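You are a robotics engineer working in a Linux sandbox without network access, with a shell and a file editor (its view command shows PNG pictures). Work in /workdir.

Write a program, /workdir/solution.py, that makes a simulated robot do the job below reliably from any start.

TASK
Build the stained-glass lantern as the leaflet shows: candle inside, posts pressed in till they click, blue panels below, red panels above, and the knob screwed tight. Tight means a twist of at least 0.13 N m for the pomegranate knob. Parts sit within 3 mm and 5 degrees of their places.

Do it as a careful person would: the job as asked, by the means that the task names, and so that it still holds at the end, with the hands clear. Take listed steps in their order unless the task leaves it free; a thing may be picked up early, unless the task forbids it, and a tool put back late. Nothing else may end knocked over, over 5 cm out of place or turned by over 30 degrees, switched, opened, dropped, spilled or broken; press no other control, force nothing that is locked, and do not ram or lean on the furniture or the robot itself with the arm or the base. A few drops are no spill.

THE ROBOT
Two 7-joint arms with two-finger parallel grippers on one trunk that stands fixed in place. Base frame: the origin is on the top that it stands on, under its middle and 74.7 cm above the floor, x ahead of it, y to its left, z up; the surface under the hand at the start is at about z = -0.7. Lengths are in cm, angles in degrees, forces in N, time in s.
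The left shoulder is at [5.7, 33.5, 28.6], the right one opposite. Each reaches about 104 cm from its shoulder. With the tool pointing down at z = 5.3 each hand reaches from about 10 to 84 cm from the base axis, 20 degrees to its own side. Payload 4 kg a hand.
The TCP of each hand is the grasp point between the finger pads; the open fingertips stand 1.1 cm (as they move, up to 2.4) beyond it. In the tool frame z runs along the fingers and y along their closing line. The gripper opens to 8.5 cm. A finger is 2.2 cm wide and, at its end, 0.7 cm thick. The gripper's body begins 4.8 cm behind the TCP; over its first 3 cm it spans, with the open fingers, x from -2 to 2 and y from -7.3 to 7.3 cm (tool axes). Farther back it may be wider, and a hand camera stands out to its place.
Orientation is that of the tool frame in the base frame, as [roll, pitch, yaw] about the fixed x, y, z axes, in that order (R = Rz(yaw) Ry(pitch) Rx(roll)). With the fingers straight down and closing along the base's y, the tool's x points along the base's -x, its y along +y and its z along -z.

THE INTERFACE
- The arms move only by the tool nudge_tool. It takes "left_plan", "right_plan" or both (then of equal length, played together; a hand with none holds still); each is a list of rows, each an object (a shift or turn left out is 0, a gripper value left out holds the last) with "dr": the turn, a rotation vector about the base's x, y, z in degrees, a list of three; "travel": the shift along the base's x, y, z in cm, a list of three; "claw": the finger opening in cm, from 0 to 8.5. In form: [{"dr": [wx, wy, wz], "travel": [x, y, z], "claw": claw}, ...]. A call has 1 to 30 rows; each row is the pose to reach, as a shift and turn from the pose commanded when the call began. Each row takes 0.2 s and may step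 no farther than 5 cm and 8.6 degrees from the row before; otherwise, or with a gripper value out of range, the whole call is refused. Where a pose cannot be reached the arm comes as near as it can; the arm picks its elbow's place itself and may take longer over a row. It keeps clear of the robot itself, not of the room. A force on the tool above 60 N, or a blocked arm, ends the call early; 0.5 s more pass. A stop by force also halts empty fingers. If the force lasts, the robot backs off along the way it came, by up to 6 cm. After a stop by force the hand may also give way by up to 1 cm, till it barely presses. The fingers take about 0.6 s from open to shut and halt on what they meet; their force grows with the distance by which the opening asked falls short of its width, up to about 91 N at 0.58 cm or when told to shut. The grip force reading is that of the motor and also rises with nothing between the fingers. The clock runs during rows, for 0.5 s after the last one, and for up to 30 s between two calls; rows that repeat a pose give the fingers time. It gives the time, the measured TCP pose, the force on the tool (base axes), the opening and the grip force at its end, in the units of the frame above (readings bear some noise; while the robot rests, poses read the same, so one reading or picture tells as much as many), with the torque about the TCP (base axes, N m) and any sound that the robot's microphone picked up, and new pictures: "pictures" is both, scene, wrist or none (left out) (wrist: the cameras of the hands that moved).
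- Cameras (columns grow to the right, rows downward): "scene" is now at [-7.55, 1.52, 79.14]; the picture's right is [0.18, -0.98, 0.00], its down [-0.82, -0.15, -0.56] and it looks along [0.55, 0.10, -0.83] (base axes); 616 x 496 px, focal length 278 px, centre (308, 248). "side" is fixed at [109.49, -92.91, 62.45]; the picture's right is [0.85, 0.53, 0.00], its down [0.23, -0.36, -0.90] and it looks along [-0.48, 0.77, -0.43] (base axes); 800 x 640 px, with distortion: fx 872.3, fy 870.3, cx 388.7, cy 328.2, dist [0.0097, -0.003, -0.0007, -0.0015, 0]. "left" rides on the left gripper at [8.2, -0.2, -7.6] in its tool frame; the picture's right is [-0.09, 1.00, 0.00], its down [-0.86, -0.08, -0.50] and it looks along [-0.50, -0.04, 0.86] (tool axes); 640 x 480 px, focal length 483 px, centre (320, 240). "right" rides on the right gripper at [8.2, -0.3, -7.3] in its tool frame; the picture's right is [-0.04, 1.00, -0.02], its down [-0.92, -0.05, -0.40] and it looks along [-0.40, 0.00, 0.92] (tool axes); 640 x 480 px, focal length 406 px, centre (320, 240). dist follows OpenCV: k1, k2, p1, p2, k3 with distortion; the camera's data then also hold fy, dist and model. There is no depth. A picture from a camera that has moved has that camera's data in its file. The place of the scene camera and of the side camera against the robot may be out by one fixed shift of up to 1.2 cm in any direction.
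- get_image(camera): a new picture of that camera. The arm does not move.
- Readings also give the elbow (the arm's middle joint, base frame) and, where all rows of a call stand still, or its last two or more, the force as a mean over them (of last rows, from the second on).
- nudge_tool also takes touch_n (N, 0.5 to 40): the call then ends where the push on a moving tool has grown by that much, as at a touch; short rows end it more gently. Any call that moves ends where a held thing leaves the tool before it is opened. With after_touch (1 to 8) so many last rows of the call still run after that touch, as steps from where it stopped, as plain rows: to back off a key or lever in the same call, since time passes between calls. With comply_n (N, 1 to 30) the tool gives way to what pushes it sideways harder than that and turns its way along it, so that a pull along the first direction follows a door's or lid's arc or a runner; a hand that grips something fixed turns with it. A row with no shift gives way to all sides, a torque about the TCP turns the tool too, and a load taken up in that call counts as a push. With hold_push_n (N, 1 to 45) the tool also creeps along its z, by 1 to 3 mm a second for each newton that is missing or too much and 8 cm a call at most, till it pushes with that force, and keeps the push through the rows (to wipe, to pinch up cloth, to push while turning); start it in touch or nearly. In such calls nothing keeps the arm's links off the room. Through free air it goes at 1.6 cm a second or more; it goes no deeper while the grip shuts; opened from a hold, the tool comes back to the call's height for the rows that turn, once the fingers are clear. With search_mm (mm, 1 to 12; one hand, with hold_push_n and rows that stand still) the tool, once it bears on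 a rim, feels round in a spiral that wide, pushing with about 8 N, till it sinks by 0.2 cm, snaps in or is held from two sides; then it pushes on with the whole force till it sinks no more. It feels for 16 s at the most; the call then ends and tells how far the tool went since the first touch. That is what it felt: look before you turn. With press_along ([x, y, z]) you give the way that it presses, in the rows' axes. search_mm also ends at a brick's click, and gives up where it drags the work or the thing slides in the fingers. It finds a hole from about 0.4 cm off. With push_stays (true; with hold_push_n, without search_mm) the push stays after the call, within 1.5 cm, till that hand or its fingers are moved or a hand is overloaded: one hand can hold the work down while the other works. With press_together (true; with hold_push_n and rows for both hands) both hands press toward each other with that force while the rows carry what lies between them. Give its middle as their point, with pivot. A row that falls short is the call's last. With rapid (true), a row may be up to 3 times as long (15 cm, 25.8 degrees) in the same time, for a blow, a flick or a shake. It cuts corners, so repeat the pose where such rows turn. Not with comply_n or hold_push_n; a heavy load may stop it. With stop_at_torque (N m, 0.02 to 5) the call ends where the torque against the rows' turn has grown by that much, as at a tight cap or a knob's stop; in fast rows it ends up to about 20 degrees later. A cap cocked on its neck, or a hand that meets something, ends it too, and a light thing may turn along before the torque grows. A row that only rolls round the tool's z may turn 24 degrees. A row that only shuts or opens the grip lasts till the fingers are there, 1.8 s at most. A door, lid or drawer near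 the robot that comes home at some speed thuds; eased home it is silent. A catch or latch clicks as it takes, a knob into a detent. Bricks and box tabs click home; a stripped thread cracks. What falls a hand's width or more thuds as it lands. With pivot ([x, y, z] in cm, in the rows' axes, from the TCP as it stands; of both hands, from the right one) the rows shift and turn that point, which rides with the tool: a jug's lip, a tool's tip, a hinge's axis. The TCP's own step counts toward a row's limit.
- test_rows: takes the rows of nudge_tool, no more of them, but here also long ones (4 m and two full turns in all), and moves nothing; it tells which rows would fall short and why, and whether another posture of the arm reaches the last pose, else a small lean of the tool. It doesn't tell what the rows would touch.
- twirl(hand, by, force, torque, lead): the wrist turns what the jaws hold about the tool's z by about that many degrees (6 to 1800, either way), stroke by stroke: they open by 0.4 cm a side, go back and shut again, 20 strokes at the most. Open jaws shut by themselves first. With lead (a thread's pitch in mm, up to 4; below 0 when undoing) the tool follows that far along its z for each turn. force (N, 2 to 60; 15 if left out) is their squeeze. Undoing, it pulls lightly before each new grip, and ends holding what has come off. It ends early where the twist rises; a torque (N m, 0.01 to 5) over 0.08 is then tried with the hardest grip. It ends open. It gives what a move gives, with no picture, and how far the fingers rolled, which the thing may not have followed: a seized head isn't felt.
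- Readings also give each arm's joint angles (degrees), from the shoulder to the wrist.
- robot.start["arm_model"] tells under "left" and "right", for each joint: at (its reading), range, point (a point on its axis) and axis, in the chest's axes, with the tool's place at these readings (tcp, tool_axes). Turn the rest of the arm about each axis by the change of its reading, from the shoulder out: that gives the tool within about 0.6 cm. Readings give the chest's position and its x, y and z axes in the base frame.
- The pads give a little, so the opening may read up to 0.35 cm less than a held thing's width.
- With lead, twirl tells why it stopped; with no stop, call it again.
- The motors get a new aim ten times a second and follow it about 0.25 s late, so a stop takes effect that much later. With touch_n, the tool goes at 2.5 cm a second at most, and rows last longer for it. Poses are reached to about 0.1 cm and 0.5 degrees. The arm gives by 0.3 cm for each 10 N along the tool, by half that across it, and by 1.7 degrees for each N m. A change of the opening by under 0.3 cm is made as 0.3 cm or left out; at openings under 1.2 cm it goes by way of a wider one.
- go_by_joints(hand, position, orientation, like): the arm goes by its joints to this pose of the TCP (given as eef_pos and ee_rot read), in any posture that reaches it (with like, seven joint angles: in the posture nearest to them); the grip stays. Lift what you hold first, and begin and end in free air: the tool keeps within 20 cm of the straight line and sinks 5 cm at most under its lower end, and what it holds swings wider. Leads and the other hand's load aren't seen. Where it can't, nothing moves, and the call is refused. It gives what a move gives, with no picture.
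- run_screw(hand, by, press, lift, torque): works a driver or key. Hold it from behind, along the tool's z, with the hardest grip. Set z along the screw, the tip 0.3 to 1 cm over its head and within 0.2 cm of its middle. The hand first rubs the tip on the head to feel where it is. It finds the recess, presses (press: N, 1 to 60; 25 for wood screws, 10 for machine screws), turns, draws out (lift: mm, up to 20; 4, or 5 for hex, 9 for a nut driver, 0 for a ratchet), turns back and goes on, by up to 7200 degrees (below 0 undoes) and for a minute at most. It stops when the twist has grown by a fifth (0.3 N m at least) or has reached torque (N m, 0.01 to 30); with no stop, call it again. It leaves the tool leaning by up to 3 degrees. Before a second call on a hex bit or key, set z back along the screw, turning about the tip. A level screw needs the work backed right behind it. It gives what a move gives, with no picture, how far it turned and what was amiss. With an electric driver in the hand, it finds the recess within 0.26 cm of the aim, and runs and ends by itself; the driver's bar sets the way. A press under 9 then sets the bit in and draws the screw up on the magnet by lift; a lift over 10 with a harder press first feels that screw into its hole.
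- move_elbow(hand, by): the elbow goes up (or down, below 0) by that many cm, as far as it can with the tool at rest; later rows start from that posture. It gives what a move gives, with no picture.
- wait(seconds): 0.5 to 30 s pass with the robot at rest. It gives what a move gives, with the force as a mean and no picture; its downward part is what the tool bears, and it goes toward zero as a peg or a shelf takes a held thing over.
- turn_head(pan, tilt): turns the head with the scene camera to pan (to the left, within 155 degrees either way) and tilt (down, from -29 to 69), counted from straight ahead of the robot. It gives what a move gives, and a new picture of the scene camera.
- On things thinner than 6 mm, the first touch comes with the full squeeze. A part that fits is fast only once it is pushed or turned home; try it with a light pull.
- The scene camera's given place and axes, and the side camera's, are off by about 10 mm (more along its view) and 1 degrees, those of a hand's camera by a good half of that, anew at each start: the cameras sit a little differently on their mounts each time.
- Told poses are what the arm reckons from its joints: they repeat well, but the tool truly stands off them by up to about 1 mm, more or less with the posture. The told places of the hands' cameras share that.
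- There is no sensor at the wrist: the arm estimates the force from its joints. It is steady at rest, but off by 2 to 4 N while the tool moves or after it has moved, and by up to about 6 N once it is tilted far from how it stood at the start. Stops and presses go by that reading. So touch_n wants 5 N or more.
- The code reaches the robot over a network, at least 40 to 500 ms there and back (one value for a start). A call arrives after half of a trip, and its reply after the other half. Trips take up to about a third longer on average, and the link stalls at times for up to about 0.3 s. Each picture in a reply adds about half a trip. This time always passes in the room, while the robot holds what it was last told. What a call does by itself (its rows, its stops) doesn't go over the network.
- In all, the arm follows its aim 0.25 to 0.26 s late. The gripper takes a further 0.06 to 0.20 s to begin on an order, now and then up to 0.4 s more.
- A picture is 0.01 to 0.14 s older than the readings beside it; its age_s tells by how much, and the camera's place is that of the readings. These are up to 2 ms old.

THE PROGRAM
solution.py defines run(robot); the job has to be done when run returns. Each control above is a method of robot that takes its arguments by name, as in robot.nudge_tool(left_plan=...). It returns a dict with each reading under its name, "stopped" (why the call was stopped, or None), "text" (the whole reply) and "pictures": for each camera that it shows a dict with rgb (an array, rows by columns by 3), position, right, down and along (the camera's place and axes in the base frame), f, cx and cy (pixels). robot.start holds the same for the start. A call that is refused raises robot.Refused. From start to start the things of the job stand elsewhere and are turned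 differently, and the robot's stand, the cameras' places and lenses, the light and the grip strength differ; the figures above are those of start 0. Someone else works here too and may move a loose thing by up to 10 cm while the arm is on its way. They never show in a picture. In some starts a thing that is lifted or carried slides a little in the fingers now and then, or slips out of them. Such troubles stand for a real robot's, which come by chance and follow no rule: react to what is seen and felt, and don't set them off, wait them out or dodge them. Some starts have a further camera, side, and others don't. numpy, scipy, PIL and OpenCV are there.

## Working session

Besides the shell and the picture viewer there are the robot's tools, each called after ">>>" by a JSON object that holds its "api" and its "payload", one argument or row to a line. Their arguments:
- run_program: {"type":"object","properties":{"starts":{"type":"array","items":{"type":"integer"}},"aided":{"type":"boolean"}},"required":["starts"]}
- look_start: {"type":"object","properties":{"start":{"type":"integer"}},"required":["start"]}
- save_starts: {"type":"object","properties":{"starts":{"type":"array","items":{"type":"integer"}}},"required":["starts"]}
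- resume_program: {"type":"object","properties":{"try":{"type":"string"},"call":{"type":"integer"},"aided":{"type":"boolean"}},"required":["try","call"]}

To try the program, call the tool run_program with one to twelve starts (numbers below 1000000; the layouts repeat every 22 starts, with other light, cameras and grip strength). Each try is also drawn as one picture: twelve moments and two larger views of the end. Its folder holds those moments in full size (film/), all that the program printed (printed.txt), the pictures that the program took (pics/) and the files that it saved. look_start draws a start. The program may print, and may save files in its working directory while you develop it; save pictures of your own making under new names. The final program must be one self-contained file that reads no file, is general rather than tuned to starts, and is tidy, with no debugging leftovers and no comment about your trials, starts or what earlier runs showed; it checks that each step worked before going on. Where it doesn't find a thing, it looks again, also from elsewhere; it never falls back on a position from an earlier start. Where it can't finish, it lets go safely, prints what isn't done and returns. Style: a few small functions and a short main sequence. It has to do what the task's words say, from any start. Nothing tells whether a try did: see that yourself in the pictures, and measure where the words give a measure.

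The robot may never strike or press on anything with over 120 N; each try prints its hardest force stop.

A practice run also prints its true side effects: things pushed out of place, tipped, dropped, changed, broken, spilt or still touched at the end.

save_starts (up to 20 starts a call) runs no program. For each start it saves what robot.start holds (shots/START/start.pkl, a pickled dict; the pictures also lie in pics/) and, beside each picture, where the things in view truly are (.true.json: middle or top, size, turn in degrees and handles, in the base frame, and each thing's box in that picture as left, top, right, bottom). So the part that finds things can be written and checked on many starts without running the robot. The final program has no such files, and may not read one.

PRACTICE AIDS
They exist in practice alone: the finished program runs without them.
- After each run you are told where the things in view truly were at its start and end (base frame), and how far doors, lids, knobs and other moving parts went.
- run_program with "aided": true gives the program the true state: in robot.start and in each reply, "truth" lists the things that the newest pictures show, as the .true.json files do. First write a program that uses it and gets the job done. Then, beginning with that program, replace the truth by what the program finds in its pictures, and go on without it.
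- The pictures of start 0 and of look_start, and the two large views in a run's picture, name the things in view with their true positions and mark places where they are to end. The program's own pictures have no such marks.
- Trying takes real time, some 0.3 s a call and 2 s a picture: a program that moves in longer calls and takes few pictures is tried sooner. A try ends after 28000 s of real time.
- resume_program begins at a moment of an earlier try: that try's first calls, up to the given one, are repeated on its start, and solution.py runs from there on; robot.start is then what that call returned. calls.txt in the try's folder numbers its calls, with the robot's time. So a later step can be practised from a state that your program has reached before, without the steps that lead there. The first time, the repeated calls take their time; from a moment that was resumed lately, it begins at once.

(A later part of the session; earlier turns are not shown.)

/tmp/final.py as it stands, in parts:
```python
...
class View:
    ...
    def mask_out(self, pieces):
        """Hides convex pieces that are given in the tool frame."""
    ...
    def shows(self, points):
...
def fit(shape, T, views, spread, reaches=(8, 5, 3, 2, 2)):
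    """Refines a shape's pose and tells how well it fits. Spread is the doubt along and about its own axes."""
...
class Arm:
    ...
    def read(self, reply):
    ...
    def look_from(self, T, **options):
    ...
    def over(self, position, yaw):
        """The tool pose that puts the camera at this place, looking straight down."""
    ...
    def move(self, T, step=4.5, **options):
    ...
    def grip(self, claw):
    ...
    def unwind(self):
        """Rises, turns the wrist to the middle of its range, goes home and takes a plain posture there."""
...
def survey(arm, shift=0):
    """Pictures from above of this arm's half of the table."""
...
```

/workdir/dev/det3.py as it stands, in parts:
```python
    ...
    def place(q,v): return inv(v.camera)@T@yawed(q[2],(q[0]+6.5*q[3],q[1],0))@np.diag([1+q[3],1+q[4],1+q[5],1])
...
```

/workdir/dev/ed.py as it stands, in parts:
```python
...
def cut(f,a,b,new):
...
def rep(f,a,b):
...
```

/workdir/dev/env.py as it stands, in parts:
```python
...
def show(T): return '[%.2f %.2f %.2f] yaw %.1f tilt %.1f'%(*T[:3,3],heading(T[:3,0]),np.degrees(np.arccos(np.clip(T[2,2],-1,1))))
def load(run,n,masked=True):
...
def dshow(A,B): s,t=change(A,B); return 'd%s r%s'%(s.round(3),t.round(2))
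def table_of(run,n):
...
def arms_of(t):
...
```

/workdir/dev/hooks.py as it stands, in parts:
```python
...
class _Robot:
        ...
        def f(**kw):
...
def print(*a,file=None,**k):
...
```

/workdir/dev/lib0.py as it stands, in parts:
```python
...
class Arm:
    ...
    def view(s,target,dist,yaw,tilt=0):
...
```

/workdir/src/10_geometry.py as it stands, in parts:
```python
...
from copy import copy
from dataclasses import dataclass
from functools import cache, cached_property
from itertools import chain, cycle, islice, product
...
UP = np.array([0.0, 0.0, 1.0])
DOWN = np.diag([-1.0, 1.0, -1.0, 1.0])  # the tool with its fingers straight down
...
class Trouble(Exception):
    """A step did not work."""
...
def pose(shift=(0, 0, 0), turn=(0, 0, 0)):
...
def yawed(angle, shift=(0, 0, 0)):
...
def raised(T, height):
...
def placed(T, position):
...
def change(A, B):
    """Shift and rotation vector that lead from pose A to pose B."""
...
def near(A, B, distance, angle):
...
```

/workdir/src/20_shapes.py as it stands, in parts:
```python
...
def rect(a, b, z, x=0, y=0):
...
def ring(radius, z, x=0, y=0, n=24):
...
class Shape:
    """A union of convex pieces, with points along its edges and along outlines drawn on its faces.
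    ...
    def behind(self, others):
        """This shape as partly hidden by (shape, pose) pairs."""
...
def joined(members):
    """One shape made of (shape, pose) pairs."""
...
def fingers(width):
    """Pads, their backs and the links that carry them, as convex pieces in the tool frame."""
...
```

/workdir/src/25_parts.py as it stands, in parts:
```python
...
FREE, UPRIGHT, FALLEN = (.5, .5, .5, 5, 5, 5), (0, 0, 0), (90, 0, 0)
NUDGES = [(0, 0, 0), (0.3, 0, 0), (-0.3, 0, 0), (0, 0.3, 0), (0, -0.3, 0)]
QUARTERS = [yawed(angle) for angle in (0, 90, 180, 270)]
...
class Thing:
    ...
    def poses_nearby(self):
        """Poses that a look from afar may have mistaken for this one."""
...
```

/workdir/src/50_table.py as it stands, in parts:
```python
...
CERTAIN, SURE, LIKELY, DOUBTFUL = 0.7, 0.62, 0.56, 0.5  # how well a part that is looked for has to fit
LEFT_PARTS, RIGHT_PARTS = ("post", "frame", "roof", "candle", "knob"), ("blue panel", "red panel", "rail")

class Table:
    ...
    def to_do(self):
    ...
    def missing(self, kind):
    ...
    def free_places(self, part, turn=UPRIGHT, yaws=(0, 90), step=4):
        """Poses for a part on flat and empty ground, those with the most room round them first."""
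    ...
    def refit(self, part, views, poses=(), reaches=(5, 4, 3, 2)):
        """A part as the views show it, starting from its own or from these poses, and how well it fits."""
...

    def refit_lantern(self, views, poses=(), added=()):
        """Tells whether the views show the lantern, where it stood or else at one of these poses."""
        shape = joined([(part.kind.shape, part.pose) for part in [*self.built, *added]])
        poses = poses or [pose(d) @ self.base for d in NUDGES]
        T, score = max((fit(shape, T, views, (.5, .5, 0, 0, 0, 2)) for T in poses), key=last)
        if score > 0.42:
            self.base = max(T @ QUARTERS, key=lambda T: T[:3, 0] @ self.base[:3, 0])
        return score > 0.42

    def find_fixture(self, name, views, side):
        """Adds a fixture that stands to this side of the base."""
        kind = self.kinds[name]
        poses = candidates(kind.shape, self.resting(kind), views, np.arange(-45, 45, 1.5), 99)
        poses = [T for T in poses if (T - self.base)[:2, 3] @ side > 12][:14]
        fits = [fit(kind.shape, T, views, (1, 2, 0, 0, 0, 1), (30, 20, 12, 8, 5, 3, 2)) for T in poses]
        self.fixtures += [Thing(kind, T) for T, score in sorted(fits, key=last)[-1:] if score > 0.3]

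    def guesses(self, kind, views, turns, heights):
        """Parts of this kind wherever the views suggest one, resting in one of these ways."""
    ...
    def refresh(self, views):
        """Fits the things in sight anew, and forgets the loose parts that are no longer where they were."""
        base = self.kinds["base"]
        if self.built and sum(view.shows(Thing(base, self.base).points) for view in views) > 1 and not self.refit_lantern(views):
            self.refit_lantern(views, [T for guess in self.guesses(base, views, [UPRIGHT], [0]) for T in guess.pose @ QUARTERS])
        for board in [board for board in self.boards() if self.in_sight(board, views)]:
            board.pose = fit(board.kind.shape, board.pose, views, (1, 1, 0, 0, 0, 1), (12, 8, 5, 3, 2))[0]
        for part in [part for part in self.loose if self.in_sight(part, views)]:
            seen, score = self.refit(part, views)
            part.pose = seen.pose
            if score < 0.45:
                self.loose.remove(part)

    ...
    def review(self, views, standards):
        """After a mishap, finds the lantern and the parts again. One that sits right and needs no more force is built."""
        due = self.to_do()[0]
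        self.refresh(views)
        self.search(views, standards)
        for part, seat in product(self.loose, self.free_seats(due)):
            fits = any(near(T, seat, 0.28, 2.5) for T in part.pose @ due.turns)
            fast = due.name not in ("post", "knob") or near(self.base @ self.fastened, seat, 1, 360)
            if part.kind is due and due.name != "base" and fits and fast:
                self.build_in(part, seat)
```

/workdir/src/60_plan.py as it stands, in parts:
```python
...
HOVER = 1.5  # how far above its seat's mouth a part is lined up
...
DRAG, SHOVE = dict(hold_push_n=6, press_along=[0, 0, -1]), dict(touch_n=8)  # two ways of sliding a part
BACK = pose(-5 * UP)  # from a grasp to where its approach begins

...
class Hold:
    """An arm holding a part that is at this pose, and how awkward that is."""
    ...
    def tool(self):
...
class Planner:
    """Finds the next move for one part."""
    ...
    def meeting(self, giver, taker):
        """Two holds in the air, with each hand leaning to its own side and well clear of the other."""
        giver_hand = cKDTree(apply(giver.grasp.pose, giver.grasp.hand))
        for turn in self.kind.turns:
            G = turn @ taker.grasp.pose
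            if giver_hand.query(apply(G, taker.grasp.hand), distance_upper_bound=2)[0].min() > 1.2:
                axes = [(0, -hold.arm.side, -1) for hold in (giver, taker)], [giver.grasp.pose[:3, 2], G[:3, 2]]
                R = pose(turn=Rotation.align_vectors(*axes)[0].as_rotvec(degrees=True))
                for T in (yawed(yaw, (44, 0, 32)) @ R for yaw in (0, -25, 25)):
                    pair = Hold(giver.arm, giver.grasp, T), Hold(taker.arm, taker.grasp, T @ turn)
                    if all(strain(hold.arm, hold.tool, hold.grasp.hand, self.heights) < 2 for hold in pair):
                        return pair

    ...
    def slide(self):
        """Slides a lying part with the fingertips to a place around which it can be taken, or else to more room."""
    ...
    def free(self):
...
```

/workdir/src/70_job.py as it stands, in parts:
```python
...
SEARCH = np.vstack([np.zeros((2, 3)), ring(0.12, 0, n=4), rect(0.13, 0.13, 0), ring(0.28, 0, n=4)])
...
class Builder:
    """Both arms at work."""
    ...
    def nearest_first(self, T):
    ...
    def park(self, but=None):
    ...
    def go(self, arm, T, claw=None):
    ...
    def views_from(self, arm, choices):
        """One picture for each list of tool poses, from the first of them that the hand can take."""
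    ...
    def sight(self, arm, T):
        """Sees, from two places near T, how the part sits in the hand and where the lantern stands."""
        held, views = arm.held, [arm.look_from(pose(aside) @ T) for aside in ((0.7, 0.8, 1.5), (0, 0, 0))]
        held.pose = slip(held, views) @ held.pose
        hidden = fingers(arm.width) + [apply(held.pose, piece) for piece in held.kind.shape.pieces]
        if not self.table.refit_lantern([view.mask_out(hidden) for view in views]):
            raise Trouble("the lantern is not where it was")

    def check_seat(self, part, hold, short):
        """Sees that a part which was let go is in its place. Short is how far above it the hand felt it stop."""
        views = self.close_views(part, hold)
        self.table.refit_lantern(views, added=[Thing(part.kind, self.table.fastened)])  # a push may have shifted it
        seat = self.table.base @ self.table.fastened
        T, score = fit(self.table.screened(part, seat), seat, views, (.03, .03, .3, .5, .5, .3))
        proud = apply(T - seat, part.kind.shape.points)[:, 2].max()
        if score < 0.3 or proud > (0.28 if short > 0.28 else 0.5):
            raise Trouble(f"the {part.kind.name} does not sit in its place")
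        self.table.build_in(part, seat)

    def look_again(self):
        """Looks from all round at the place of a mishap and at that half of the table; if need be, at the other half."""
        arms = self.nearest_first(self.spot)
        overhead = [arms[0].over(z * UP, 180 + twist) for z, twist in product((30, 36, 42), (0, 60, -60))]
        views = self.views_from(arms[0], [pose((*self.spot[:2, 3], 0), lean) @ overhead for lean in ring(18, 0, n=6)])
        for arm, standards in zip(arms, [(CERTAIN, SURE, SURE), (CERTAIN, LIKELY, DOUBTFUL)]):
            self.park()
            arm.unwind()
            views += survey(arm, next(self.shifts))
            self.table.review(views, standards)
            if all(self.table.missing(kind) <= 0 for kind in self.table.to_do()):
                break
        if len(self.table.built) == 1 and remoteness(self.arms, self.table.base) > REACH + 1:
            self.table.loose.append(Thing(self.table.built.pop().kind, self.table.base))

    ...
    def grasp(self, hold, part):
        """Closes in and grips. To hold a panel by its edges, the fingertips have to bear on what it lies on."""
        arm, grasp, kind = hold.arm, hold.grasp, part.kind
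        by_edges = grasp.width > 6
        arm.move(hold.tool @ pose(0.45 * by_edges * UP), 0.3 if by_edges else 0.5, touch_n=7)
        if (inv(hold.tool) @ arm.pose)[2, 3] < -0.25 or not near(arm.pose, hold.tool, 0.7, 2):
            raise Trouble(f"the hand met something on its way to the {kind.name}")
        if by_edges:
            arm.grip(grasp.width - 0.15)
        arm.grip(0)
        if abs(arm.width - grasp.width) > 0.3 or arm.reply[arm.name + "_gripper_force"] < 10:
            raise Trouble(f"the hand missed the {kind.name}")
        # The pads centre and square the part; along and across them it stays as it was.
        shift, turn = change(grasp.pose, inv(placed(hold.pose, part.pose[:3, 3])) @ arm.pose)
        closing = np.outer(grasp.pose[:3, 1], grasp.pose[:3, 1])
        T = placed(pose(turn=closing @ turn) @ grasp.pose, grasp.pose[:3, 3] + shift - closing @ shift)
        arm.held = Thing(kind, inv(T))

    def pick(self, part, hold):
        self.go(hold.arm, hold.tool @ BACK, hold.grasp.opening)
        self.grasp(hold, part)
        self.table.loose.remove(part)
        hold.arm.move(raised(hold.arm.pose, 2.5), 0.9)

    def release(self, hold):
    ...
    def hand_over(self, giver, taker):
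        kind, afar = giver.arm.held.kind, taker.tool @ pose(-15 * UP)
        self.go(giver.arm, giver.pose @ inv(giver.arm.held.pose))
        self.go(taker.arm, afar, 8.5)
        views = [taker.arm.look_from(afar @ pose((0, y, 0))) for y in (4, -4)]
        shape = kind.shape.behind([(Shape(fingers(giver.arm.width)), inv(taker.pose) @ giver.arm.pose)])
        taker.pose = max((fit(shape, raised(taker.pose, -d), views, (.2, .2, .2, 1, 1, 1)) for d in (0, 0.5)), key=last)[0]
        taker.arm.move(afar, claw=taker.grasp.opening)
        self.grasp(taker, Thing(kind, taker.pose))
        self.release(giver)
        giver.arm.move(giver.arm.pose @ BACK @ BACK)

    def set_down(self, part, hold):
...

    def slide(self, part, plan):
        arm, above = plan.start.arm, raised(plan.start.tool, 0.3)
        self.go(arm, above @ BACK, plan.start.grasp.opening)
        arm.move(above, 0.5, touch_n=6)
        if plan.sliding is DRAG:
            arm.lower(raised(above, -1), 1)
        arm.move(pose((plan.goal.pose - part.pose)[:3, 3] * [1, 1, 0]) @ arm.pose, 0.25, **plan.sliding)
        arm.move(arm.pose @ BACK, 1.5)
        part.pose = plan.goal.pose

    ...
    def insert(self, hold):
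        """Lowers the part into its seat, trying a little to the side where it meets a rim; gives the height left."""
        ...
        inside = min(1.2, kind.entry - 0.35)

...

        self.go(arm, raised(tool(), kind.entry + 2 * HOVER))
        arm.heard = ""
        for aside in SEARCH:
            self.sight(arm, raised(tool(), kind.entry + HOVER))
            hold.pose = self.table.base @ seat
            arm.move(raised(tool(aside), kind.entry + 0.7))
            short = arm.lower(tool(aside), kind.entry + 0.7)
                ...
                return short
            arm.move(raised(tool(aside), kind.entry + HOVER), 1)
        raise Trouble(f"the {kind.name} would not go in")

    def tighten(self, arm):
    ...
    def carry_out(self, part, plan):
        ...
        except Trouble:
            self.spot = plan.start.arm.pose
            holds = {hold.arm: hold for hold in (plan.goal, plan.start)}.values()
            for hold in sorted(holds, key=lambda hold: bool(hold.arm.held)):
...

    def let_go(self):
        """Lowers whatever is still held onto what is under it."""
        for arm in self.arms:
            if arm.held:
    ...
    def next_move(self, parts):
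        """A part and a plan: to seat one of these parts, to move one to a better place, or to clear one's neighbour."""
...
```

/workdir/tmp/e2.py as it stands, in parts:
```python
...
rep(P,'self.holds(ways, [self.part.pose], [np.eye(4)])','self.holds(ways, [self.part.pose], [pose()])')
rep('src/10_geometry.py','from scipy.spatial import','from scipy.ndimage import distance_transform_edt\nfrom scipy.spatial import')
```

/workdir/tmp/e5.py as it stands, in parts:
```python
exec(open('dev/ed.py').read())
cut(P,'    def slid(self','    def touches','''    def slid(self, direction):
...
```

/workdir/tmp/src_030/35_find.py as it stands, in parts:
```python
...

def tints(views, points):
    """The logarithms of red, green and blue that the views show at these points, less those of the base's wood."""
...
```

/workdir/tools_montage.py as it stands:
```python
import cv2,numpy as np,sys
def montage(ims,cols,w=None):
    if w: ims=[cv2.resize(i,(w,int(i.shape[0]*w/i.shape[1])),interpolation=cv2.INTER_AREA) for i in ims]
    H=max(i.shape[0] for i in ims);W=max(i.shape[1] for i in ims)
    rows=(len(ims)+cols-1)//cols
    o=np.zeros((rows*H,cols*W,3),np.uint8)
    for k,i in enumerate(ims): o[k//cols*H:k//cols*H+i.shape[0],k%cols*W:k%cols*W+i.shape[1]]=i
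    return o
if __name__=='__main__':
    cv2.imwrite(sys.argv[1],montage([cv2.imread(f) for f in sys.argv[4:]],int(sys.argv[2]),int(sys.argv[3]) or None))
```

```bash
cd /workdir && export OMP_NUM_THREADS=1 OPENBLAS_NUM_THREADS=1 && cat > /tmp/a.py <<'E'
exec(open('/workdir/dev/env.py').read())
run='032_start118'
for n,vs in ((515,[477, 479, 481, 483, 485, 487, 493, 495, 497, 499, 501, 503, 505, 507, 509, 511, 513, 515]),(562,[523, 525, 527, 529, 531, 533, 540, 542, 544, 546, 548, 550, 552, 554, 556, 558, 560, 562])):
    t=table_of(run,n); views=[load(run,i) for i in vs]
    for v in views:
        for x in v.truth or []:
            if 'base' in x['name']: print(v.n,x['name'],x['centre'],x.get('tilt'),x.get('turn'))
    base=t.kinds['base']
    print('shown',sum(view.shows(Thing(base, t.base).points) for view in views))
    shape = joined([(part.kind.shape, part.pose) for part in t.built])
    print([ (show(T),round(s,2)) for T,s in [fit(shape, pose(d)@t.base, views, (.5, .5, 0, 0, 0, 2)) for d in NUDGES]])
    g=t.guesses(base,views,[UPRIGHT],[0])
    for x in g: print(show(x.pose), [round(fit(shape,T,views,(.5, .5, 0, 0, 0, 2))[1],2) for T in x.pose@QUARTERS])
E
python /tmp/a.py; grep -E "review" runs/032_start118/log.txt | sed -E 's/review \[[0-9, ]+\]/review/' | cut -c1-200
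```

```text
477 lantern base [55.2, 5.2, 0.7] 0 None
479 lantern base [55.2, 5.2, 0.7] 0 None
481 lantern base [55.2, 5.2, 0.7] 0 None
483 lantern base [55.2, 5.2, 0.7] 0 None
485 lantern base [55.2, 5.2, 0.7] 0 None
487 lantern base [55.2, 5.2, 0.7] 0 None
493 lantern base [55.2, 5.2, 0.7] 0 None
495 lantern base [55.2, 5.2, 0.7] 0 None
497 lantern base [55.2, 5.2, 0.7] 0 None
499 lantern base [55.2, 5.2, 0.7] 0 None
501 lantern base [55.2, 5.2, 0.7] 0 None
503 lantern base [55.2, 5.2, 0.7] 0 None
505 lantern base [55.2, 5.2, 0.7] 0 None
507 lantern base [55.2, 5.2, 0.7] 0 None
509 lantern base [55.2, 5.2, 0.7] 0 None
511 lantern base [55.2, 5.2, 0.7] 0 None
513 lantern base [55.2, 5.2, 0.7] 0 None
515 lantern base [55.2, 5.2, 0.7] 0 None
shown 3
[('[42.09 7.60 -0.70] yaw 89.9 tilt 0.0', np.float64(0.08)), ('[42.38 7.65 -0.70] yaw 89.8 tilt 0.0', np.float64(0.09)), ('[41.75 7.70 -0.70] yaw 91.1 tilt 0.0', np.float64(0.09)), ('[42.02 8.14 -0.70] yaw 90.1 tilt 0.0', np.float64(0.09)), ('[42.17 7.26 -0.70] yaw 90.5 tilt 0.0', np.float64(0.08))]
[55.64 5.46 -0.70] yaw 41.5 tilt 0.0 [np.float64(0.37), np.float64(0.38), np.float64(0.37), np.float64(0.36)]
[64.64 -28.44 -0.70] yaw 94.1 tilt 0.0 [np.float64(0.09), np.float64(0.09), np.float64(0.09), np.float64(0.08)]
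[77.99 -32.04 -0.70] yaw -179.8 tilt 0.0 [np.float64(0.06), np.float64(0.07), np.float64(0.07), np.float64(0.07)]
[77.99 -29.34 -0.70] yaw 94.1 tilt 0.0 [np.float64(0.07), np.float64(0.07), np.float64(0.07), np.float64(0.08)]
[59.54 -28.74 -0.70] yaw 94.1 tilt 0.0 [np.float64(0.1), np.float64(0.1), np.float64(0.1), np.float64(0.1)]
[63.29 -10.74 -0.70] yaw 95.7 tilt 0.0 [np.float64(0.17), np.float64(0.18), np.float64(0.17), np.float64(0.17)]
523 lantern base [56.6, 8.8, 0.7] 0 None
525 lantern base [56.6, 8.8, 0.7] 0 None
527 lantern base [56.6, 8.8, 0.7] 0 None
529 lantern base [54.7, 10.2, 0.7] 0 None
531 lantern base [54.7, 10.2, 0.7] 0 None
533 lantern base [54.7, 10.2, 0.7] 0 None
540 lantern base [54.7, 10.2, 0.7] 0 None
542 lantern base [54.7, 10.2, 0.7] 0 None
544 lantern base [54.7, 10.2, 0.7] 0 None
546 lantern base [54.7, 10.2, 0.7] 0 None
548 lantern base [54.7, 10.2, 0.7] 0 None
550 lantern base [54.7, 10.2, 0.7] 0 None
552 lantern base [54.7, 10.2, 0.7] 0 None
554 lantern base [54.7, 10.2, 0.7] 0 None
556 lantern base [54.7, 10.2, 0.7] 0 None
558 lantern base [54.7, 10.2, 0.7] 0 None
560 lantern base [54.7, 10.2, 0.7] 0 None
562 lantern base [54.7, 10.2, 0.7] 0 None
shown 4
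[('[42.19 7.28 -0.70] yaw 90.2 tilt 0.0', np.float64(0.12)), ('[42.49 7.48 -0.70] yaw 88.8 tilt 0.0', np.float64(0.1)), ('[41.91 7.55 -0.70] yaw 90.0 tilt 0.0', np.float64(0.1)), ('[42.21 7.85 -0.70] yaw 89.8 tilt 0.0', np.float64(0.11)), ('[42.22 7.24 -0.70] yaw 90.6 tilt 0.0', np.float64(0.12))]
[55.07 10.58 -0.70] yaw 36.7 tilt 0.0 [np.float64(0.33), np.float64(0.33), np.float64(0.33), np.float64(0.33)]
[78.92 -36.97 -0.70] yaw 94.1 tilt 0.0 [np.float64(0.07), np.float64(0.07), np.float64(0.06), np.float64(0.07)]
[79.07 -39.07 -0.70] yaw 95.7 tilt 0.0 [np.float64(0.08), np.float64(0.08), np.float64(0.08), np.float64(0.09)]
515 1286   review missing {} base [42.11 7.50 -0.70] y89.4 t0.0 [('blue panel', '[59.65 -5.78 1.18] y130.9 t88.2')]
562 1484   review missing {} base [42.11 7.50 -0.70] y89.4 t0.0 [('blue panel', '[60.91 -4.31 0.26] y113.0 t86.4')]
640 1695   review missing {} base [54.59 10.15 -0.70] y127.0 t0.0 []
```

```bash
cd /workdir && python dev/m.py 4 420 None runs/032_start118/v{477,479,481,483,485,487,509,511}.jpg
```

```text
(no output)
```

View /tmp/m.png

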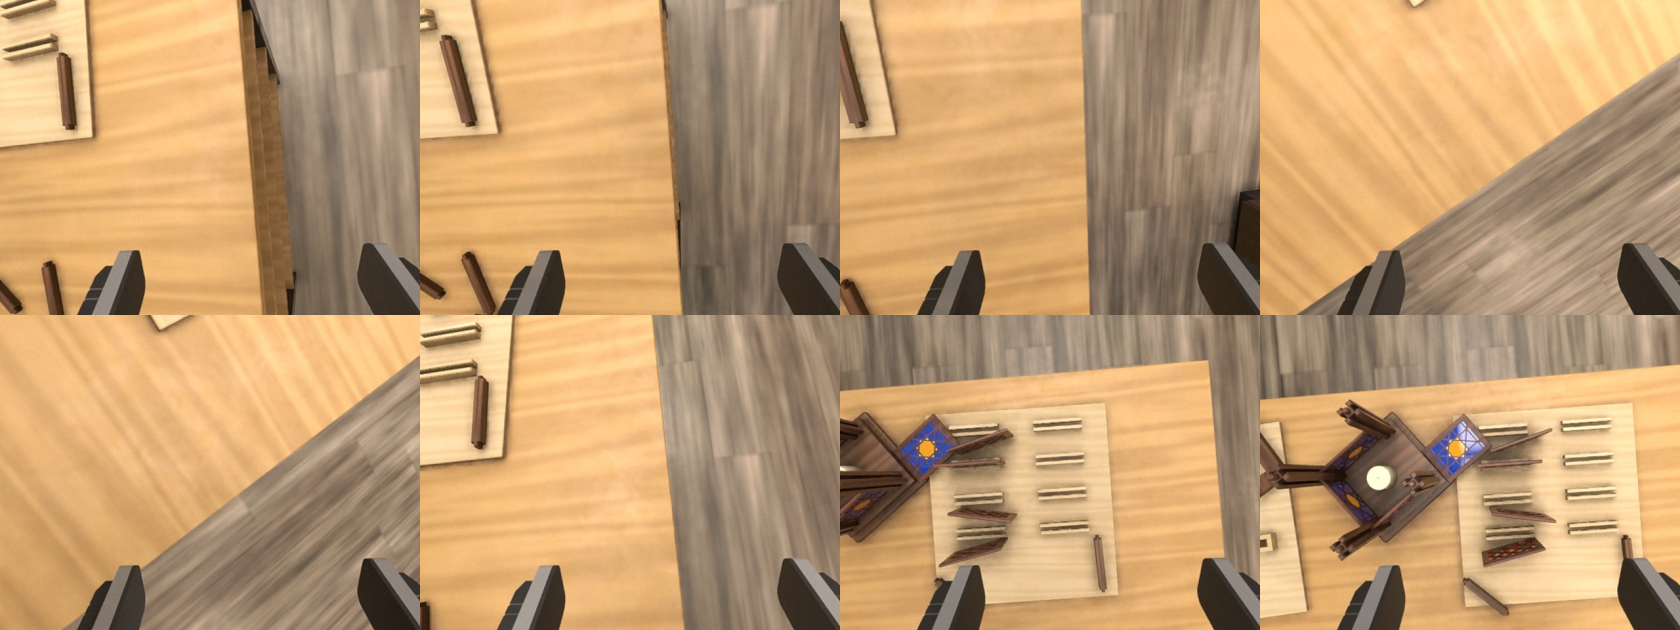

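```bash
cd /workdir && cp -r src tmp/src_032 && export OMP_NUM_THREADS=1 OPENBLAS_NUM_THREADS=1 && cat > /tmp/e.py <<'E'
exec(open('dev/ed.py').read())
rep('src/10_geometry.py','from dataclasses import dataclass\n','from dataclasses import dataclass, replace\n')
rep(P,'''BACK = pose(-5 * UP)''','''MEETING = (44, 0, 32)  # where one hand shows or gives a part to the other
BACK = pose(-5 * UP)''')
rep(P,'yawed(yaw, (44, 0, 32))','yawed(yaw, MEETING)')
rep(F,'''def tints(views, points):''','''def seen_in_hand(holder, views):
    """Where the other hand's views show a held part, which may have slid and swung between the pads, and how well."""
    held, hand, pivot, fits = holder.held, Shape(fingers(holder.width)), pose(UP), []
    for x, z, angle in product((0, -0.6, 0.6), (0, -0.6, 0.6, 1.2), range(-42, 43, 6)):
        T = pose((x, 0, z)) @ pivot @ pose(turn=(0, angle, 0)) @ inv(pivot) @ held.pose
        T, score = fit(held.kind.shape.behind([(hand, inv(T))]), holder.pose @ T, views, (.2, .2, .2, 1, 1, 1))
        fits.append((T, score + 0.04 * near(T, holder.pose @ held.pose, 0.3, 2)))
    return max(fits, key=last)


def squared(before, T):
    """A held part's pose T as the pads centre and square it; along them and about their axis it is free."""
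    shift, turn = change(np.eye(4), T @ inv(before))
    return pose(shift * [1, 0, 1], turn * [0, 1, 0]) @ before


def tints(views, points):''')
cut(J,'''    def check_seat(self''','''    def check_seat(self''','''    def examine(self, holder, viewer, tool):
        """Sees from behind this tool pose where the part in the other hand is."""
        held, afar = holder.held, tool @ pose(-15 * UP)
        self.go(viewer, afar, 8.5)
        T, score = seen_in_hand(holder, [viewer.look_from(afar @ pose((0, y, 0))) for y in (4, -4)])
        viewer.move(afar)
        before, now = held.pose, squared(held.pose, inv(holder.pose) @ T)
        if score > 0.4 and not near(before, now, 0.3, 1.5):
            held.pose = now
        if score <= 0.4 or not near(before, now, 2.5, 12):
            raise Trouble(f"the {held.kind.name} sits askew in the hand")
        return T

    def show(self, holder):
        """Holds a part out for the other hand to look at it from the side."""
        viewer = next(arm for arm in self.arms if arm is not holder)
        out, facing = (pose(MEETING, (-45 * arm.side, 0, 0)) @ yawed(180) @ DOWN for arm in (holder, viewer))
        holder.move(raised(holder.pose, 3), 1)
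        self.go(holder, out @ pose(-holder.held.middle))
        self.examine(holder, viewer, facing)

''')
cut(J,'''        kind, afar = giver.arm.held.kind''','''        self.release(giver)''','''        self.go(giver.arm, giver.pose @ inv(giver.arm.held.pose))
        taker.pose = self.examine(giver.arm, taker.arm, taker.tool) @ inv(giver.pose) @ taker.pose
        taker.arm.grip(taker.grasp.opening)
        self.grasp(taker, Thing(giver.arm.held.kind, taker.pose))
''')
rep(J,'''        self.go(arm, raised(tool(), kind.entry + 2 * HOVER))
        arm.heard = ""
        for aside in SEARCH:
''','''        for aside in SEARCH:
            self.go(arm, raised(tool(), kind.entry + 2 * HOVER))
''')
rep(J,'''            hold.pose = self.table.base @ seat
''','''            hold.pose, arm.heard = self.table.base @ seat, ""
''')
rep(J,'''kind.entry + HOVER), 1)
        raise''','''kind.entry + HOVER), 1)
            self.show(arm)
        raise''')
cut(J,'''            self.spot = plan.start.arm.pose
''','''            raise

    def let_go''','''            self.spot = max(self.arms, key=lambda arm: norm((arm.pose - arm.home)[:3, 3])).pose
            holds = {hold.arm: hold for hold in (plan.goal, plan.start)}.values()
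            for hold in sorted(holds, key=lambda hold: bool(hold.arm.held)):
                if hold.arm.held:
                    self.put_back(part, hold)
                else:
                    self.release(hold)
''')
cut(J,'''    def slide(self, part, plan)''','''    def slide(self, part, plan)''','''    def put_back(self, part, hold):
        """Puts a part down, however it sits in the hand: where it came from, or else on a free place."""
        with suppress(Trouble):
            self.show(hold.arm)
        if hold.arm.held:
            planner = Planner([hold.arm], self.table, part)
            ways = [Hold(hold.arm, replace(hold.grasp, pose=inv(hold.arm.held.pose)), part.pose)]
            for goal in planner.holds(ways, [part.pose]) or planner.holds(ways, self.table.free_places(part)[:60]):
                self.set_down(part, goal)

''')
E
python /tmp/e.py; grep -n "fit hand_over" runs/0[2-9]*/log.txt | cut -c1-170
```

```text
runs/020_start23/log.txt:157:335  873   fit hand_over 0.66 d[-0.03 -0.05  0.16] r[-0.4 -0.8 -1. ] [0.65]
runs/020_start23/log.txt:176:372  976   fit hand_over 0.63 d[0.   0.16 0.01] r[ 1.1  0.4 -0.2] [0.28]
runs/023_start49/log.txt:273:624 1498   fit hand_over 0.82 d[-0.13 -0.04 -0.06] r[0.1 0.2 0.2] [0.61]
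runs/023_start61/log.txt:133:299  744   fit hand_over 0.60 d[ 0.03 -0.07 -0.08] r[ 0.  -0.5 -0.1] [0.54]
runs/023_start61/log.txt:456:1128 2971   fit hand_over 0.71 d[-0.06 -0.06 -0.05] r[-0.5 -0.1  0.2] [0.7]
runs/026_start55/log.txt:186:382 1228   fit hand_over 0.58 d[ 0.02 -0.13 -0.22] r[-0.3 -1.4  0.8] [0.47]
runs/026_start57/log.txt:302:658 1918   fit hand_over 0.79 d[ 0.06 -0.01 -0.07] r[-0.5  0.5 -0.3] [0.54]
runs/026_start62/log.txt:189:383 1176   fit hand_over 0.75 d[-0.01 -0.02 -0.  ] r[ 0.3  0.5 -0.1] [0.75]
runs/026_start83/log.txt:187:415 1396   fit hand_over 0.82 d[-0.01  0.04 -0.01] r[-0.2 -0.2  0.3] [0.82]
runs/026_start83/log.txt:273:589 1860   fit hand_over 0.71 d[-0.06 -0.04  0.1 ] r[-0.2 -0.5 -0.1] [0.42]
runs/027_start59/log.txt:73:358  923   fit hand_over 0.79 d[-0.17  0.13  0.01] r[4.3 0.1 0.5] [0.55]
runs/027_start59/log.txt:117:539 1503   fit hand_over 0.82 d[0.03 0.07 0.08] r[-0.1  0.5 -0. ] [0.61]
runs/027_start59/log.txt:249:742 2024   fit hand_over 0.86 d[ 0.01 -0.35 -0.07] r[-0.2 -0.1 -4.2] [0.43]
runs/027_start59/log.txt:276:793 2152   fit hand_over 0.77 d[ 0.04  0.15 -0.01] r[-0.1  0.6 -2. ] [0.59]
runs/030_start111/log.txt:167:478 1545   fit hand_over 0.74 d[ 0.14 -0.07 -0.  ] r[0.3 0.2 0.2] [0.74]
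runs/030_start116/log.txt:192:593 1678   fit hand_over 0.72 d[-0.04 -0.04 -0.03] r[-0.2 -0.3  0.4] [0.72]
runs/032_start118/log.txt:26:366  879   fit hand_over 0.84 d[-0.08  0.1   0.11] r[-0.3  0.2  0.2] [0.52]
runs/032_start118/log.txt:135:585 1564   fit hand_over 0.79 d[-0.05  0.04  0.06] r[0.8 0.9 0.2] [0.55]
```

```bash
cd /workdir && export OMP_NUM_THREADS=1 OPENBLAS_NUM_THREADS=1 && cat > /tmp/e.py <<'E'
exec(open('dev/ed.py').read())
cut(J,'''        # The pads centre and square''','''
    def pick(''','''        arm.held = Thing(kind, squared(inv(grasp.pose), inv(arm.pose) @ placed(hold.pose, part.pose[:3, 3])))
''')
E
python /tmp/e.py; cat > dev/hov.py <<'E'
exec(open('/workdir/dev/env.py').read())
import re,types
cases=[('026_start55',382),('026_start57',658),('026_start62',383),('026_start83',415),('026_start83',589),('027_start59',358),('027_start59',539),('027_start59',742),('027_start59',793),('030_start111',478),('030_start116',593),('032_start118',366),('032_start118',585)]
rng=np.random.default_rng(0)
for run,n in cases[int(sys.argv[1])::2]:
    ss=[int(f[-7:-4]) for f in glob.glob(f'runs/{run}/s???.pkl')]; s=max(x for x in ss if x<n)
    vs=sorted(x for x in (int(f[-7:-4]) for f in glob.glob(f'runs/{run}/v???.pkl')) if s<x<n)
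    t=table_of(run,s); arms=arms_of(t); V=[load(run,i) for i in vs]
    b=Builder.__new__(Builder); b.arms=arms; b.table=t
    k=t.to_do()[0]
    part=min((p for p in t.loose if p.kind is k),key=lambda p:norm((p.pose-V[0].tool)[:2,3]))
    part.pose=t.refit(part,V[:-2],part.poses_nearby(),(8,6,4,3,2))[0].pose
    try: _,plan=b.next_move([part])
    except Trouble: print(run,n,'no plan'); continue
    if not plan.meeting: print(run,n,'no meeting'); continue
    g,tk=plan.meeting
    if not near(tk.tool@pose((0,4,-15)),V[-2].tool,.7,2): print(run,n,'other plan',dshow(tk.tool@pose((0,4,-15)),V[-2].tool)); continue
    for trial in range(4):
        D=np.eye(4) if trial==0 else pose((rng.uniform(-.5,.5),0,rng.uniform(-.5,1.2)))@pose(UP,(0,rng.uniform(-30,30),0))@pose(-UP)
        h=types.SimpleNamespace(pose=g.tool,width=g.grasp.width,held=Thing(k,inv(D)@inv(g.grasp.pose)))
        t0=time.time(); T,sc=seen_in_hand(h,V[-2:])
        print(run,n,k.name,'%.2f'%sc,dshow(np.eye(4),inv(g.pose)@T),'%.0fs'%(time.time()-t0),dshow(np.eye(4),D) if trial else '',flush=True)
E
(python dev/hov.py 0 > /tmp/h0.txt & python dev/hov.py 1 > /tmp/h1.txt; wait); cat /tmp/h0.txt /tmp/h1.txt
```

```text
026_start55 382 no meeting
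026_start62 383 rail 0.79 d[ 0.012 -0.022 -0.009] r[-0.36  0.51  0.14] 2s 
026_start62 383 rail 0.75 d[ 0.012 -0.02  -0.022] r[-0.42  0.27  0.01] 2s d[0.599 0.    0.072] r[  0.   -27.54   0.  ]
026_start62 383 rail 0.74 d[ 0.012 -0.015 -0.026] r[-0.52  0.18 -0.13] 2s d[-0.902  0.     0.975] r[ 0.   24.77  0.  ]
026_start62 383 rail 0.75 d[ 0.012 -0.018 -0.019] r[-0.43  0.29 -0.01] 2s d[0.061 0.    0.741] r[0.   2.62 0.  ]
026_start83 589 red panel 0.74 d[0.063 0.037 0.104] r[ 0.17  0.51 -0.09] 3s 
026_start83 589 red panel 0.71 d[0.062 0.038 0.104] r[ 0.17  0.53 -0.11] 3s d[0.933 0.    1.019] r[  0.   -29.84   0.  ]
026_start83 589 red panel 0.71 d[0.065 0.037 0.103] r[ 0.17  0.49 -0.06] 3s d[ 0.119  0.    -0.414] r[ 0.   13.78  0.  ]
026_start83 589 red panel 0.71 d[0.064 0.038 0.105] r[ 0.16  0.5  -0.12] 3s d[-0.368  0.     0.968] r[0.   2.49 0.  ]
027_start59 539 blue panel 0.84 d[0.031 0.071 0.081] r[-0.13  0.49 -0.04] 3s 
027_start59 539 blue panel 0.81 d[0.034 0.075 0.085] r[-0.12  0.45  0.03] 3s d[0.274 0.    0.338] r[  0.  -28.3   0. ]
027_start59 539 blue panel 0.78 d[0.03  0.07  0.082] r[-0.12  0.49 -0.08] 3s d[-0.529  0.     0.652] r[0.   8.83 0.  ]
027_start59 539 blue panel 0.81 d[0.032 0.072 0.084] r[-0.13  0.47 -0.02] 3s d[-0.382  0.     0.285] r[ 0.   29.83  0.  ]
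027_start59 793 red panel 0.68 d[-0.183 -0.131  0.017] r[ 0.01 -0.49 -1.1 ] 3s 
027_start59 793 red panel 0.76 d[-0.043 -0.145 -0.008] r[ 0.09 -0.6  -2.04] 3s d[0.324 0.    0.678] r[0.   9.03 0.  ]
027_start59 793 red panel 0.76 d[-0.041 -0.145 -0.011] r[ 0.1  -0.62 -2.04] 3s d[0.561 0.    0.233] r[  0.   -21.89   0.  ]
027_start59 793 red panel 0.76 d[-0.041 -0.144 -0.007] r[ 0.09 -0.59 -2.08] 3s d[0.419 0.    0.413] r[  0.   -11.39   0.  ]
030_start116 593 no meeting
032_start118 585 blue panel 0.82 d[-0.052 -0.045 -0.054] r[ 0.76 -0.92 -0.19] 3s 
032_start118 585 blue panel 0.79 d[-0.052 -0.043 -0.056] r[ 0.77 -0.91 -0.16] 3s d[-0.453  0.     1.114] r[ 0.   26.04  0.  ]
032_start118 585 blue panel 0.77 d[-0.053 -0.046 -0.052] r[ 0.76 -0.92 -0.25] 3s d[0.043 0.    0.489] r[  0.   -10.69   0.  ]
032_start118 585 blue panel 0.79 d[-0.052 -0.044 -0.056] r[ 0.77 -0.91 -0.19] 3s d[0.208 0.    0.081] r[ 0.  -6.5  0. ]
026_start57 658 red panel 0.80 d[-0.061  0.01  -0.066] r[ 0.53 -0.5  -0.26] 3s 
026_start57 658 red panel 0.75 d[-0.06   0.009 -0.066] r[ 0.54 -0.5  -0.22] 3s d[0.599 0.    0.072] r[  0.   -27.54   0.  ]
026_start57 658 red panel 0.77 d[-0.061  0.01  -0.065] r[ 0.54 -0.52 -0.25] 3s d[-0.902  0.     0.975] r[ 0.   24.77  0.  ]
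026_start57 658 red panel 0.76 d[-0.061  0.011 -0.068] r[ 0.53 -0.5  -0.3 ] 3s d[0.061 0.    0.741] r[0.   2.62 0.  ]
026_start83 415 rail 0.86 d[ 0.01  -0.043 -0.011] r[0.15 0.23 0.31] 3s 
026_start83 415 rail 0.82 d[ 0.005 -0.034 -0.006] r[0.25 0.21 0.77] 2s d[0.933 0.    1.019] r[  0.   -29.84   0.  ]
026_start83 415 rail 0.83 d[ 0.007 -0.041 -0.009] r[0.15 0.2  0.42] 3s d[ 0.119  0.    -0.414] r[ 0.   13.78  0.  ]
026_start83 415 rail 0.83 d[ 0.006 -0.036 -0.001] r[0.3  0.02 0.63] 2s d[-0.368  0.     0.968] r[0.   2.49 0.  ]
027_start59 358 blue panel 0.76 d[-0.167  0.133  0.002] r[4.33 0.09 0.5 ] 3s 
027_start59 358 blue panel 0.66 d[-0.168  0.146 -0.064] r[ 4.09 -0.02  0.58] 3s d[0.274 0.    0.338] r[  0.  -28.3   0. ]
027_start59 358 blue panel 0.56 d[0.114 0.31  0.02 ] r[1.49 0.97 0.59] 3s d[-0.529  0.     0.652] r[0.   8.83 0.  ]
027_start59 358 blue panel 0.60 d[-0.163  0.194 -0.788] r[ 2.44 -0.71  0.86] 3s d[-0.382  0.     0.285] r[ 0.   29.83  0.  ]
027_start59 742 red panel 0.86 d[ 0.001 -0.35  -0.044] r[-0.21 -0.16 -4.28] 3s 
027_start59 742 red panel 0.84 d[ 0.003 -0.352 -0.039] r[-0.21 -0.15 -4.22] 3s d[0.324 0.    0.678] r[0.   9.03 0.  ]
027_start59 742 red panel 0.85 d[-0.001 -0.351 -0.072] r[-0.18 -0.22 -4.24] 3s d[0.561 0.    0.233] r[  0.   -21.89   0.  ]
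027_start59 742 red panel 0.86 d[ 0.005 -0.354 -0.053] r[-0.17 -0.13 -4.22] 3s d[0.419 0.    0.413] r[  0.   -11.39   0.  ]
030_start111 478 rail 0.78 d[-0.135 -0.072 -0.017] r[-0.26  0.14 -0.22] 3s 
030_start111 478 rail 0.74 d[-0.136 -0.066 -0.012] r[-0.22  0.11 -0.46] 3s d[-0.453  0.     1.114] r[ 0.   26.04  0.  ]
030_start111 478 rail 0.74 d[-0.137 -0.066 -0.001] r[-0.25  0.27 -0.46] 3s d[0.043 0.    0.489] r[  0.   -10.69   0.  ]
030_start111 478 rail 0.74 d[-0.136 -0.072 -0.03 ] r[-0.26 -0.09 -0.23] 3s d[0.208 0.    0.081] r[ 0.  -6.5  0. ]
032_start118 366 blue panel 0.88 d[-0.077  0.1    0.106] r[-0.27  0.18  0.16] 3s 
032_start118 366 blue panel 0.82 d[-0.075  0.1    0.11 ] r[-0.26  0.15  0.14] 3s d[ 0.262  0.    -0.106] r[0.   7.39 0.  ]
032_start118 366 blue panel 0.83 d[-0.076  0.101  0.1  ] r[-0.27  0.13  0.16] 3s d[-0.712  0.     0.96 ] r[ 0.   17.23  0.  ]
032_start118 366 blue panel 0.84 d[-0.075  0.101  0.11 ] r[-0.26  0.14  0.2 ] 3s d[0.185 0.    1.095] r[  0.   -26.49   0.  ]
```

```bash
cd /workdir && export OMP_NUM_THREADS=1 OPENBLAS_NUM_THREADS=1 && sed -i 's/range(-42, 43, 6)/range(-42, 43, 3)/' src/35_find.py && cat > /tmp/a.py <<'E'
exec(open('/workdir/dev/env.py').read())
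run='032_start118'
for n,vs in ((515,[477, 479, 481, 483, 485, 487, 493, 495, 497, 499, 501, 503, 505, 507, 509, 511, 513, 515]),(562,[523, 525, 527, 529, 531, 533, 540, 542, 544, 546, 548, 550, 552, 554, 556, 558, 560, 562])):
    t=table_of(run,n); views=[load(run,i) for i in vs]
    base=t.kinds['base']
    shape = joined([(part.kind.shape, part.pose) for part in t.built])
    x=t.guesses(base,views,[UPRIGHT],[0])[0]
    print('shown',sum(view.shows(x.points) for view in views))
    T,s=fit(base.shape,x.pose,views,(1,1,0,0,0,3),(12,8,5,3,2)); print('base only',show(T),s)
    T,s=fit(shape,x.pose,views,(1,1,0,0,0,3),(16,12,8,5,3,2)); print('wide',show(T),s)
    t0=time.time()
    for d in NUDGES+list(rect(.4,.4,0)):
        T,s=fit(shape,pose(d)@x.pose,views,(.5, .5, 0, 0, 0, 2)); print(d,show(T),round(s,2))
    print(time.time()-t0)
E
python /tmp/a.py
```

```text
shown 4
base only [55.48 5.41 -0.70] yaw 42.2 tilt 0.0 0.3663738336009206
wide [55.13 5.14 -0.70] yaw 42.0 tilt 0.0 0.6209262796709177
(0, 0, 0) [55.42 5.37 -0.70] yaw 42.8 tilt 0.0 0.37
(0.3, 0, 0) [55.82 5.32 -0.70] yaw 39.9 tilt 0.0 0.32
(-0.3, 0, 0) [55.13 5.14 -0.70] yaw 42.0 tilt 0.0 0.62
(0, 0.3, 0) [55.52 5.41 -0.70] yaw 42.1 tilt 0.0 0.35
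(0, -0.3, 0) [55.38 5.33 -0.70] yaw 42.6 tilt 0.0 0.37
[0.4 0.4 0. ] [56.06 5.95 -0.70] yaw 42.1 tilt 0.0 0.3
[-0.4  0.4  0. ] [55.19 5.60 -0.70] yaw 41.5 tilt 0.0 0.3
[-0.4 -0.4  0. ] [55.13 5.14 -0.70] yaw 42.0 tilt 0.0 0.62
[ 0.4 -0.4  0. ] [55.79 5.00 -0.70] yaw 42.2 tilt 0.0 0.28
6.009573459625244
shown 8
base only [54.92 10.46 -0.70] yaw 37.3 tilt 0.0 0.3172143515495764
wide [54.64 10.26 -0.70] yaw 37.2 tilt 0.0 0.5345042670548547
(0, 0, 0) [55.08 10.59 -0.70] yaw 37.4 tilt 0.0 0.33
(0.3, 0, 0) [55.14 10.64 -0.70] yaw 37.3 tilt 0.0 0.34
(-0.3, 0, 0) [54.64 10.26 -0.70] yaw 37.2 tilt 0.0 0.53
(0, 0.3, 0) [55.10 10.61 -0.70] yaw 37.3 tilt 0.0 0.34
(0, -0.3, 0) [54.64 10.26 -0.70] yaw 37.2 tilt 0.0 0.53
[0.4 0.4 0. ] [55.61 10.99 -0.70] yaw 37.1 tilt 0.0 0.32
[-0.4  0.4  0. ] [54.66 11.03 -0.70] yaw 36.5 tilt 0.0 0.27
[-0.4 -0.4  0. ] [54.64 10.26 -0.70] yaw 37.2 tilt 0.0 0.53
[ 0.4 -0.4  0. ] [55.39 10.04 -0.70] yaw 36.4 tilt 0.0 0.24
7.197026968002319
```

```bash
cd /workdir && export OMP_NUM_THREADS=1 OPENBLAS_NUM_THREADS=1 && cat > /tmp/e.py <<'E'
exec(open('dev/ed.py').read())
cut(T,'    def refit_lantern(','    def find_fixture','''    def refit_lantern(self, views, poses=(), added=()):
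        """Tells how well the views show the lantern, about where it stood or at one of these poses."""
        shape = joined([(part.kind.shape, part.pose) for part in [*self.built, *added]])
        fits = (fit(shape, pose(d) @ T, views, (.5, .5, 0, 0, 0, 2)) for T, d in product([self.base, *poses], NUDGES))
        T, score = max(fits, key=last)
        if score > SEEN:
            self.base = max(T @ QUARTERS, key=lambda T: T[:3, 0] @ self.base[:3, 0])
        return score

    def find_lantern(self, views):
        """Tells whether the lantern's place is known, after looking for it elsewhere if need be."""
        base = self.kinds["base"]
        if not self.built or sum(view.shows(Thing(base, self.base).points) for view in views) < 2 or self.refit_lantern(views) > SEEN:
            return True
        poses = [T for guess in self.guesses(base, views, [UPRIGHT], [0])[:3] for T in guess.pose @ QUARTERS]
        return self.refit_lantern(views, poses) > SEEN / 2

''')
cut(T,'''        base = self.kinds["base"]
        if self.built and sum(''','''        for board in [board''','')
rep(T,'LEFT_PARTS, RIGHT_PARTS =','SEEN = 0.42  # how well the lantern has to fit\nLEFT_PARTS, RIGHT_PARTS =')
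rep(T,'finds the lantern and the parts again.','finds the parts again.')
rep(J,'if not self.table.refit_lantern([view.mask_out(hidden) for view in views]):','if self.table.refit_lantern([view.mask_out(hidden) for view in views]) <= SEEN:')
cut(J,'    def look_again(','        if len(self.table.built) == 1','''    def views_around(self, arm):
        overhead = [arm.over(z * UP, 180 + twist) for z, twist in product((30, 36, 42), (0, 60, -60))]
        return self.views_from(arm, [pose((*self.spot[:2, 3], 0), lean) @ overhead for lean in ring(18, 0, n=6)])

    def look_again(self):
        """Looks at the half of the table where a mishap was and at its place from all round; if need be, at the other half."""
        views = []
        for arm, standards in zip(self.nearest_first(self.spot), [(CERTAIN, SURE, SURE), (CERTAIN, LIKELY, DOUBTFUL)]):
            self.park()
            arm.unwind()
            views += survey(arm, next(self.shifts))
            if found := self.table.find_lantern(views):
                views += self.views_around(arm)
                self.table.review(views, standards)
                if all(self.table.missing(kind) <= 0 for kind in self.table.to_do()):
                    break
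        if not found:
            raise Trouble("the lantern is not found")
''')
E
python /tmp/e.py; cat dev/mock.py; cat dev/mockstate.py
```

```text
exec(open('dev/plan0.py').read().split('def simulate')[0])
OUT=[]; CUR=[None]*3
def follow(a,poses,claw=None,**o):
    for A,B in zip([a.pose]+poses,poses): assert near(A,B,5,8.6),'step'
    if not o and not all(a.reaches(T,-.6) for T in poses): OUT.append('!UNREACH'+show(poses[-1]))
    key=tuple((id(x),x.pose.tobytes()) for x in CUR[0].loose+CUR[0].built)
    if CUR[1]!=key: CUR[1:]=key,CUR[0].heights()
    H=CUR[2]; w=round(a.width if not claw else claw,1); gaps=[H.gap(H.close,apply(T,hand_points(w))) for T in poses]
    if len(poses)>2 and not o and min(gaps)<min(-.05,gaps[0]-.05): OUT.append('!HIT%.1f'%min(gaps)+show(poses[np.argmin(gaps)])+str([f.name for f in __import__('traceback').extract_stack()][4:])+' %d/%d '%(np.argmin(gaps),len(gaps))+show(a.pose)+show(poses[-1]))
    a.pose=poses[-1]; a.heard='snap'
    a.reply={**a.reply,a.name+'_gripper_force':50}
    if claw is not None: a.width=claw or a.want
    return True
fit=lambda shape,T,*a:(T,1)
Arm.unwind=lambda a:(OUT.append('U'),setattr(a,'pose',a.home),setattr(a,'joints',[0]*7))
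Arm.follow=follow; Arm.look=lambda a:None
def lower(a,T,h): a.pose=T; return 0
Arm.lower=lower
def refit(t,p,views,*a,**k):
    if len(views)<2 and a: OUT.append('!VIEWS%d'%len(views))
    return p,1
Table.refit=refit
def sight(b,arm,T):
    for aside in ((0.7, 0.8, 1.5), (0, 0, 0)): arm.move(pose(aside) @ T)
Builder.sight=sight; Builder.screw_knob=lambda *a:None
Builder.check_seat=lambda b,part,hold,short:(len(b.close_views(part,hold))<2 and OUT.append('!CHECK'),b.table.build_in(part,hold.pose))
_g=Builder.grasp
def g(b,h,p): h.arm.want=h.grasp.width; _g(b,h,p)
Builder.grasp=g
_c=Builder.carry_out
def c(b,part,p):
    lean=np.degrees(np.arccos(-p.start.grasp.pose[2,2]))
    OUT.append(p.start.arm.name[0]+('H%s>%s'%(p.start.grasp.pose[:3,3].round(1),p.goal.grasp.pose[:3,3].round(1)) if p.meeting else '')+('%.0f'%lean if lean>1 else '') if p.seated else '%s(%s %s %s->%s)'%('HAND' if p.meeting else 'SLIDE' if p.sliding else 'relay',p.start.arm.name[0],part.kind.name,part.pose[:2,3].round(),p.goal.pose[:2,3].round())); _c(b,part,p)
Builder.carry_out=c
def simulate(b):
    t=CUR[0]=b.table; OUT.clear()
    for a in b.arms: a.pose=a.home
    for i in range(30):
        todo=[k for k in map(t.kinds.get,STEPS) if t.free_seats(k)]
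        if not todo: break
        try: b.advance(todo[0])
        except Trouble as e: OUT.append('FAIL %s %s'%(todo[0].name,e)); break
        except RuntimeError: break
    return ' '.join(OUT)
if __name__=='__main__':
    for n in sys.argv[1:]:
        b,t=setup(int(n)); t0=time.time(); print(n,simulate(b),'%.0fs'%(time.time()-t0))
# mockstate.py run n : mock the rest of the job from a saved state
import sys; A=sys.argv[1:]; sys.argv=['x']
exec(open('dev/mock.py').read())
t=table_of(A[0],int(A[1])); b=Builder.__new__(Builder); b.table=t; b.arms=arms_of(t)
for a in b.arms: a.joints=[0]*7; a.reply={}
_sl=Builder.slide
def sl(b,part,p): print('slide',p.start.arm.name,show(p.start.tool),'tip',apply(p.start.grasp.pose,fingertip(1)*UP),show(part.pose),'->',show(p.goal.pose)); _sl(b,part,p)
Builder.slide=sl
t0=time.time(); print(simulate(b),'%.0fs'%(time.time()-t0))
```

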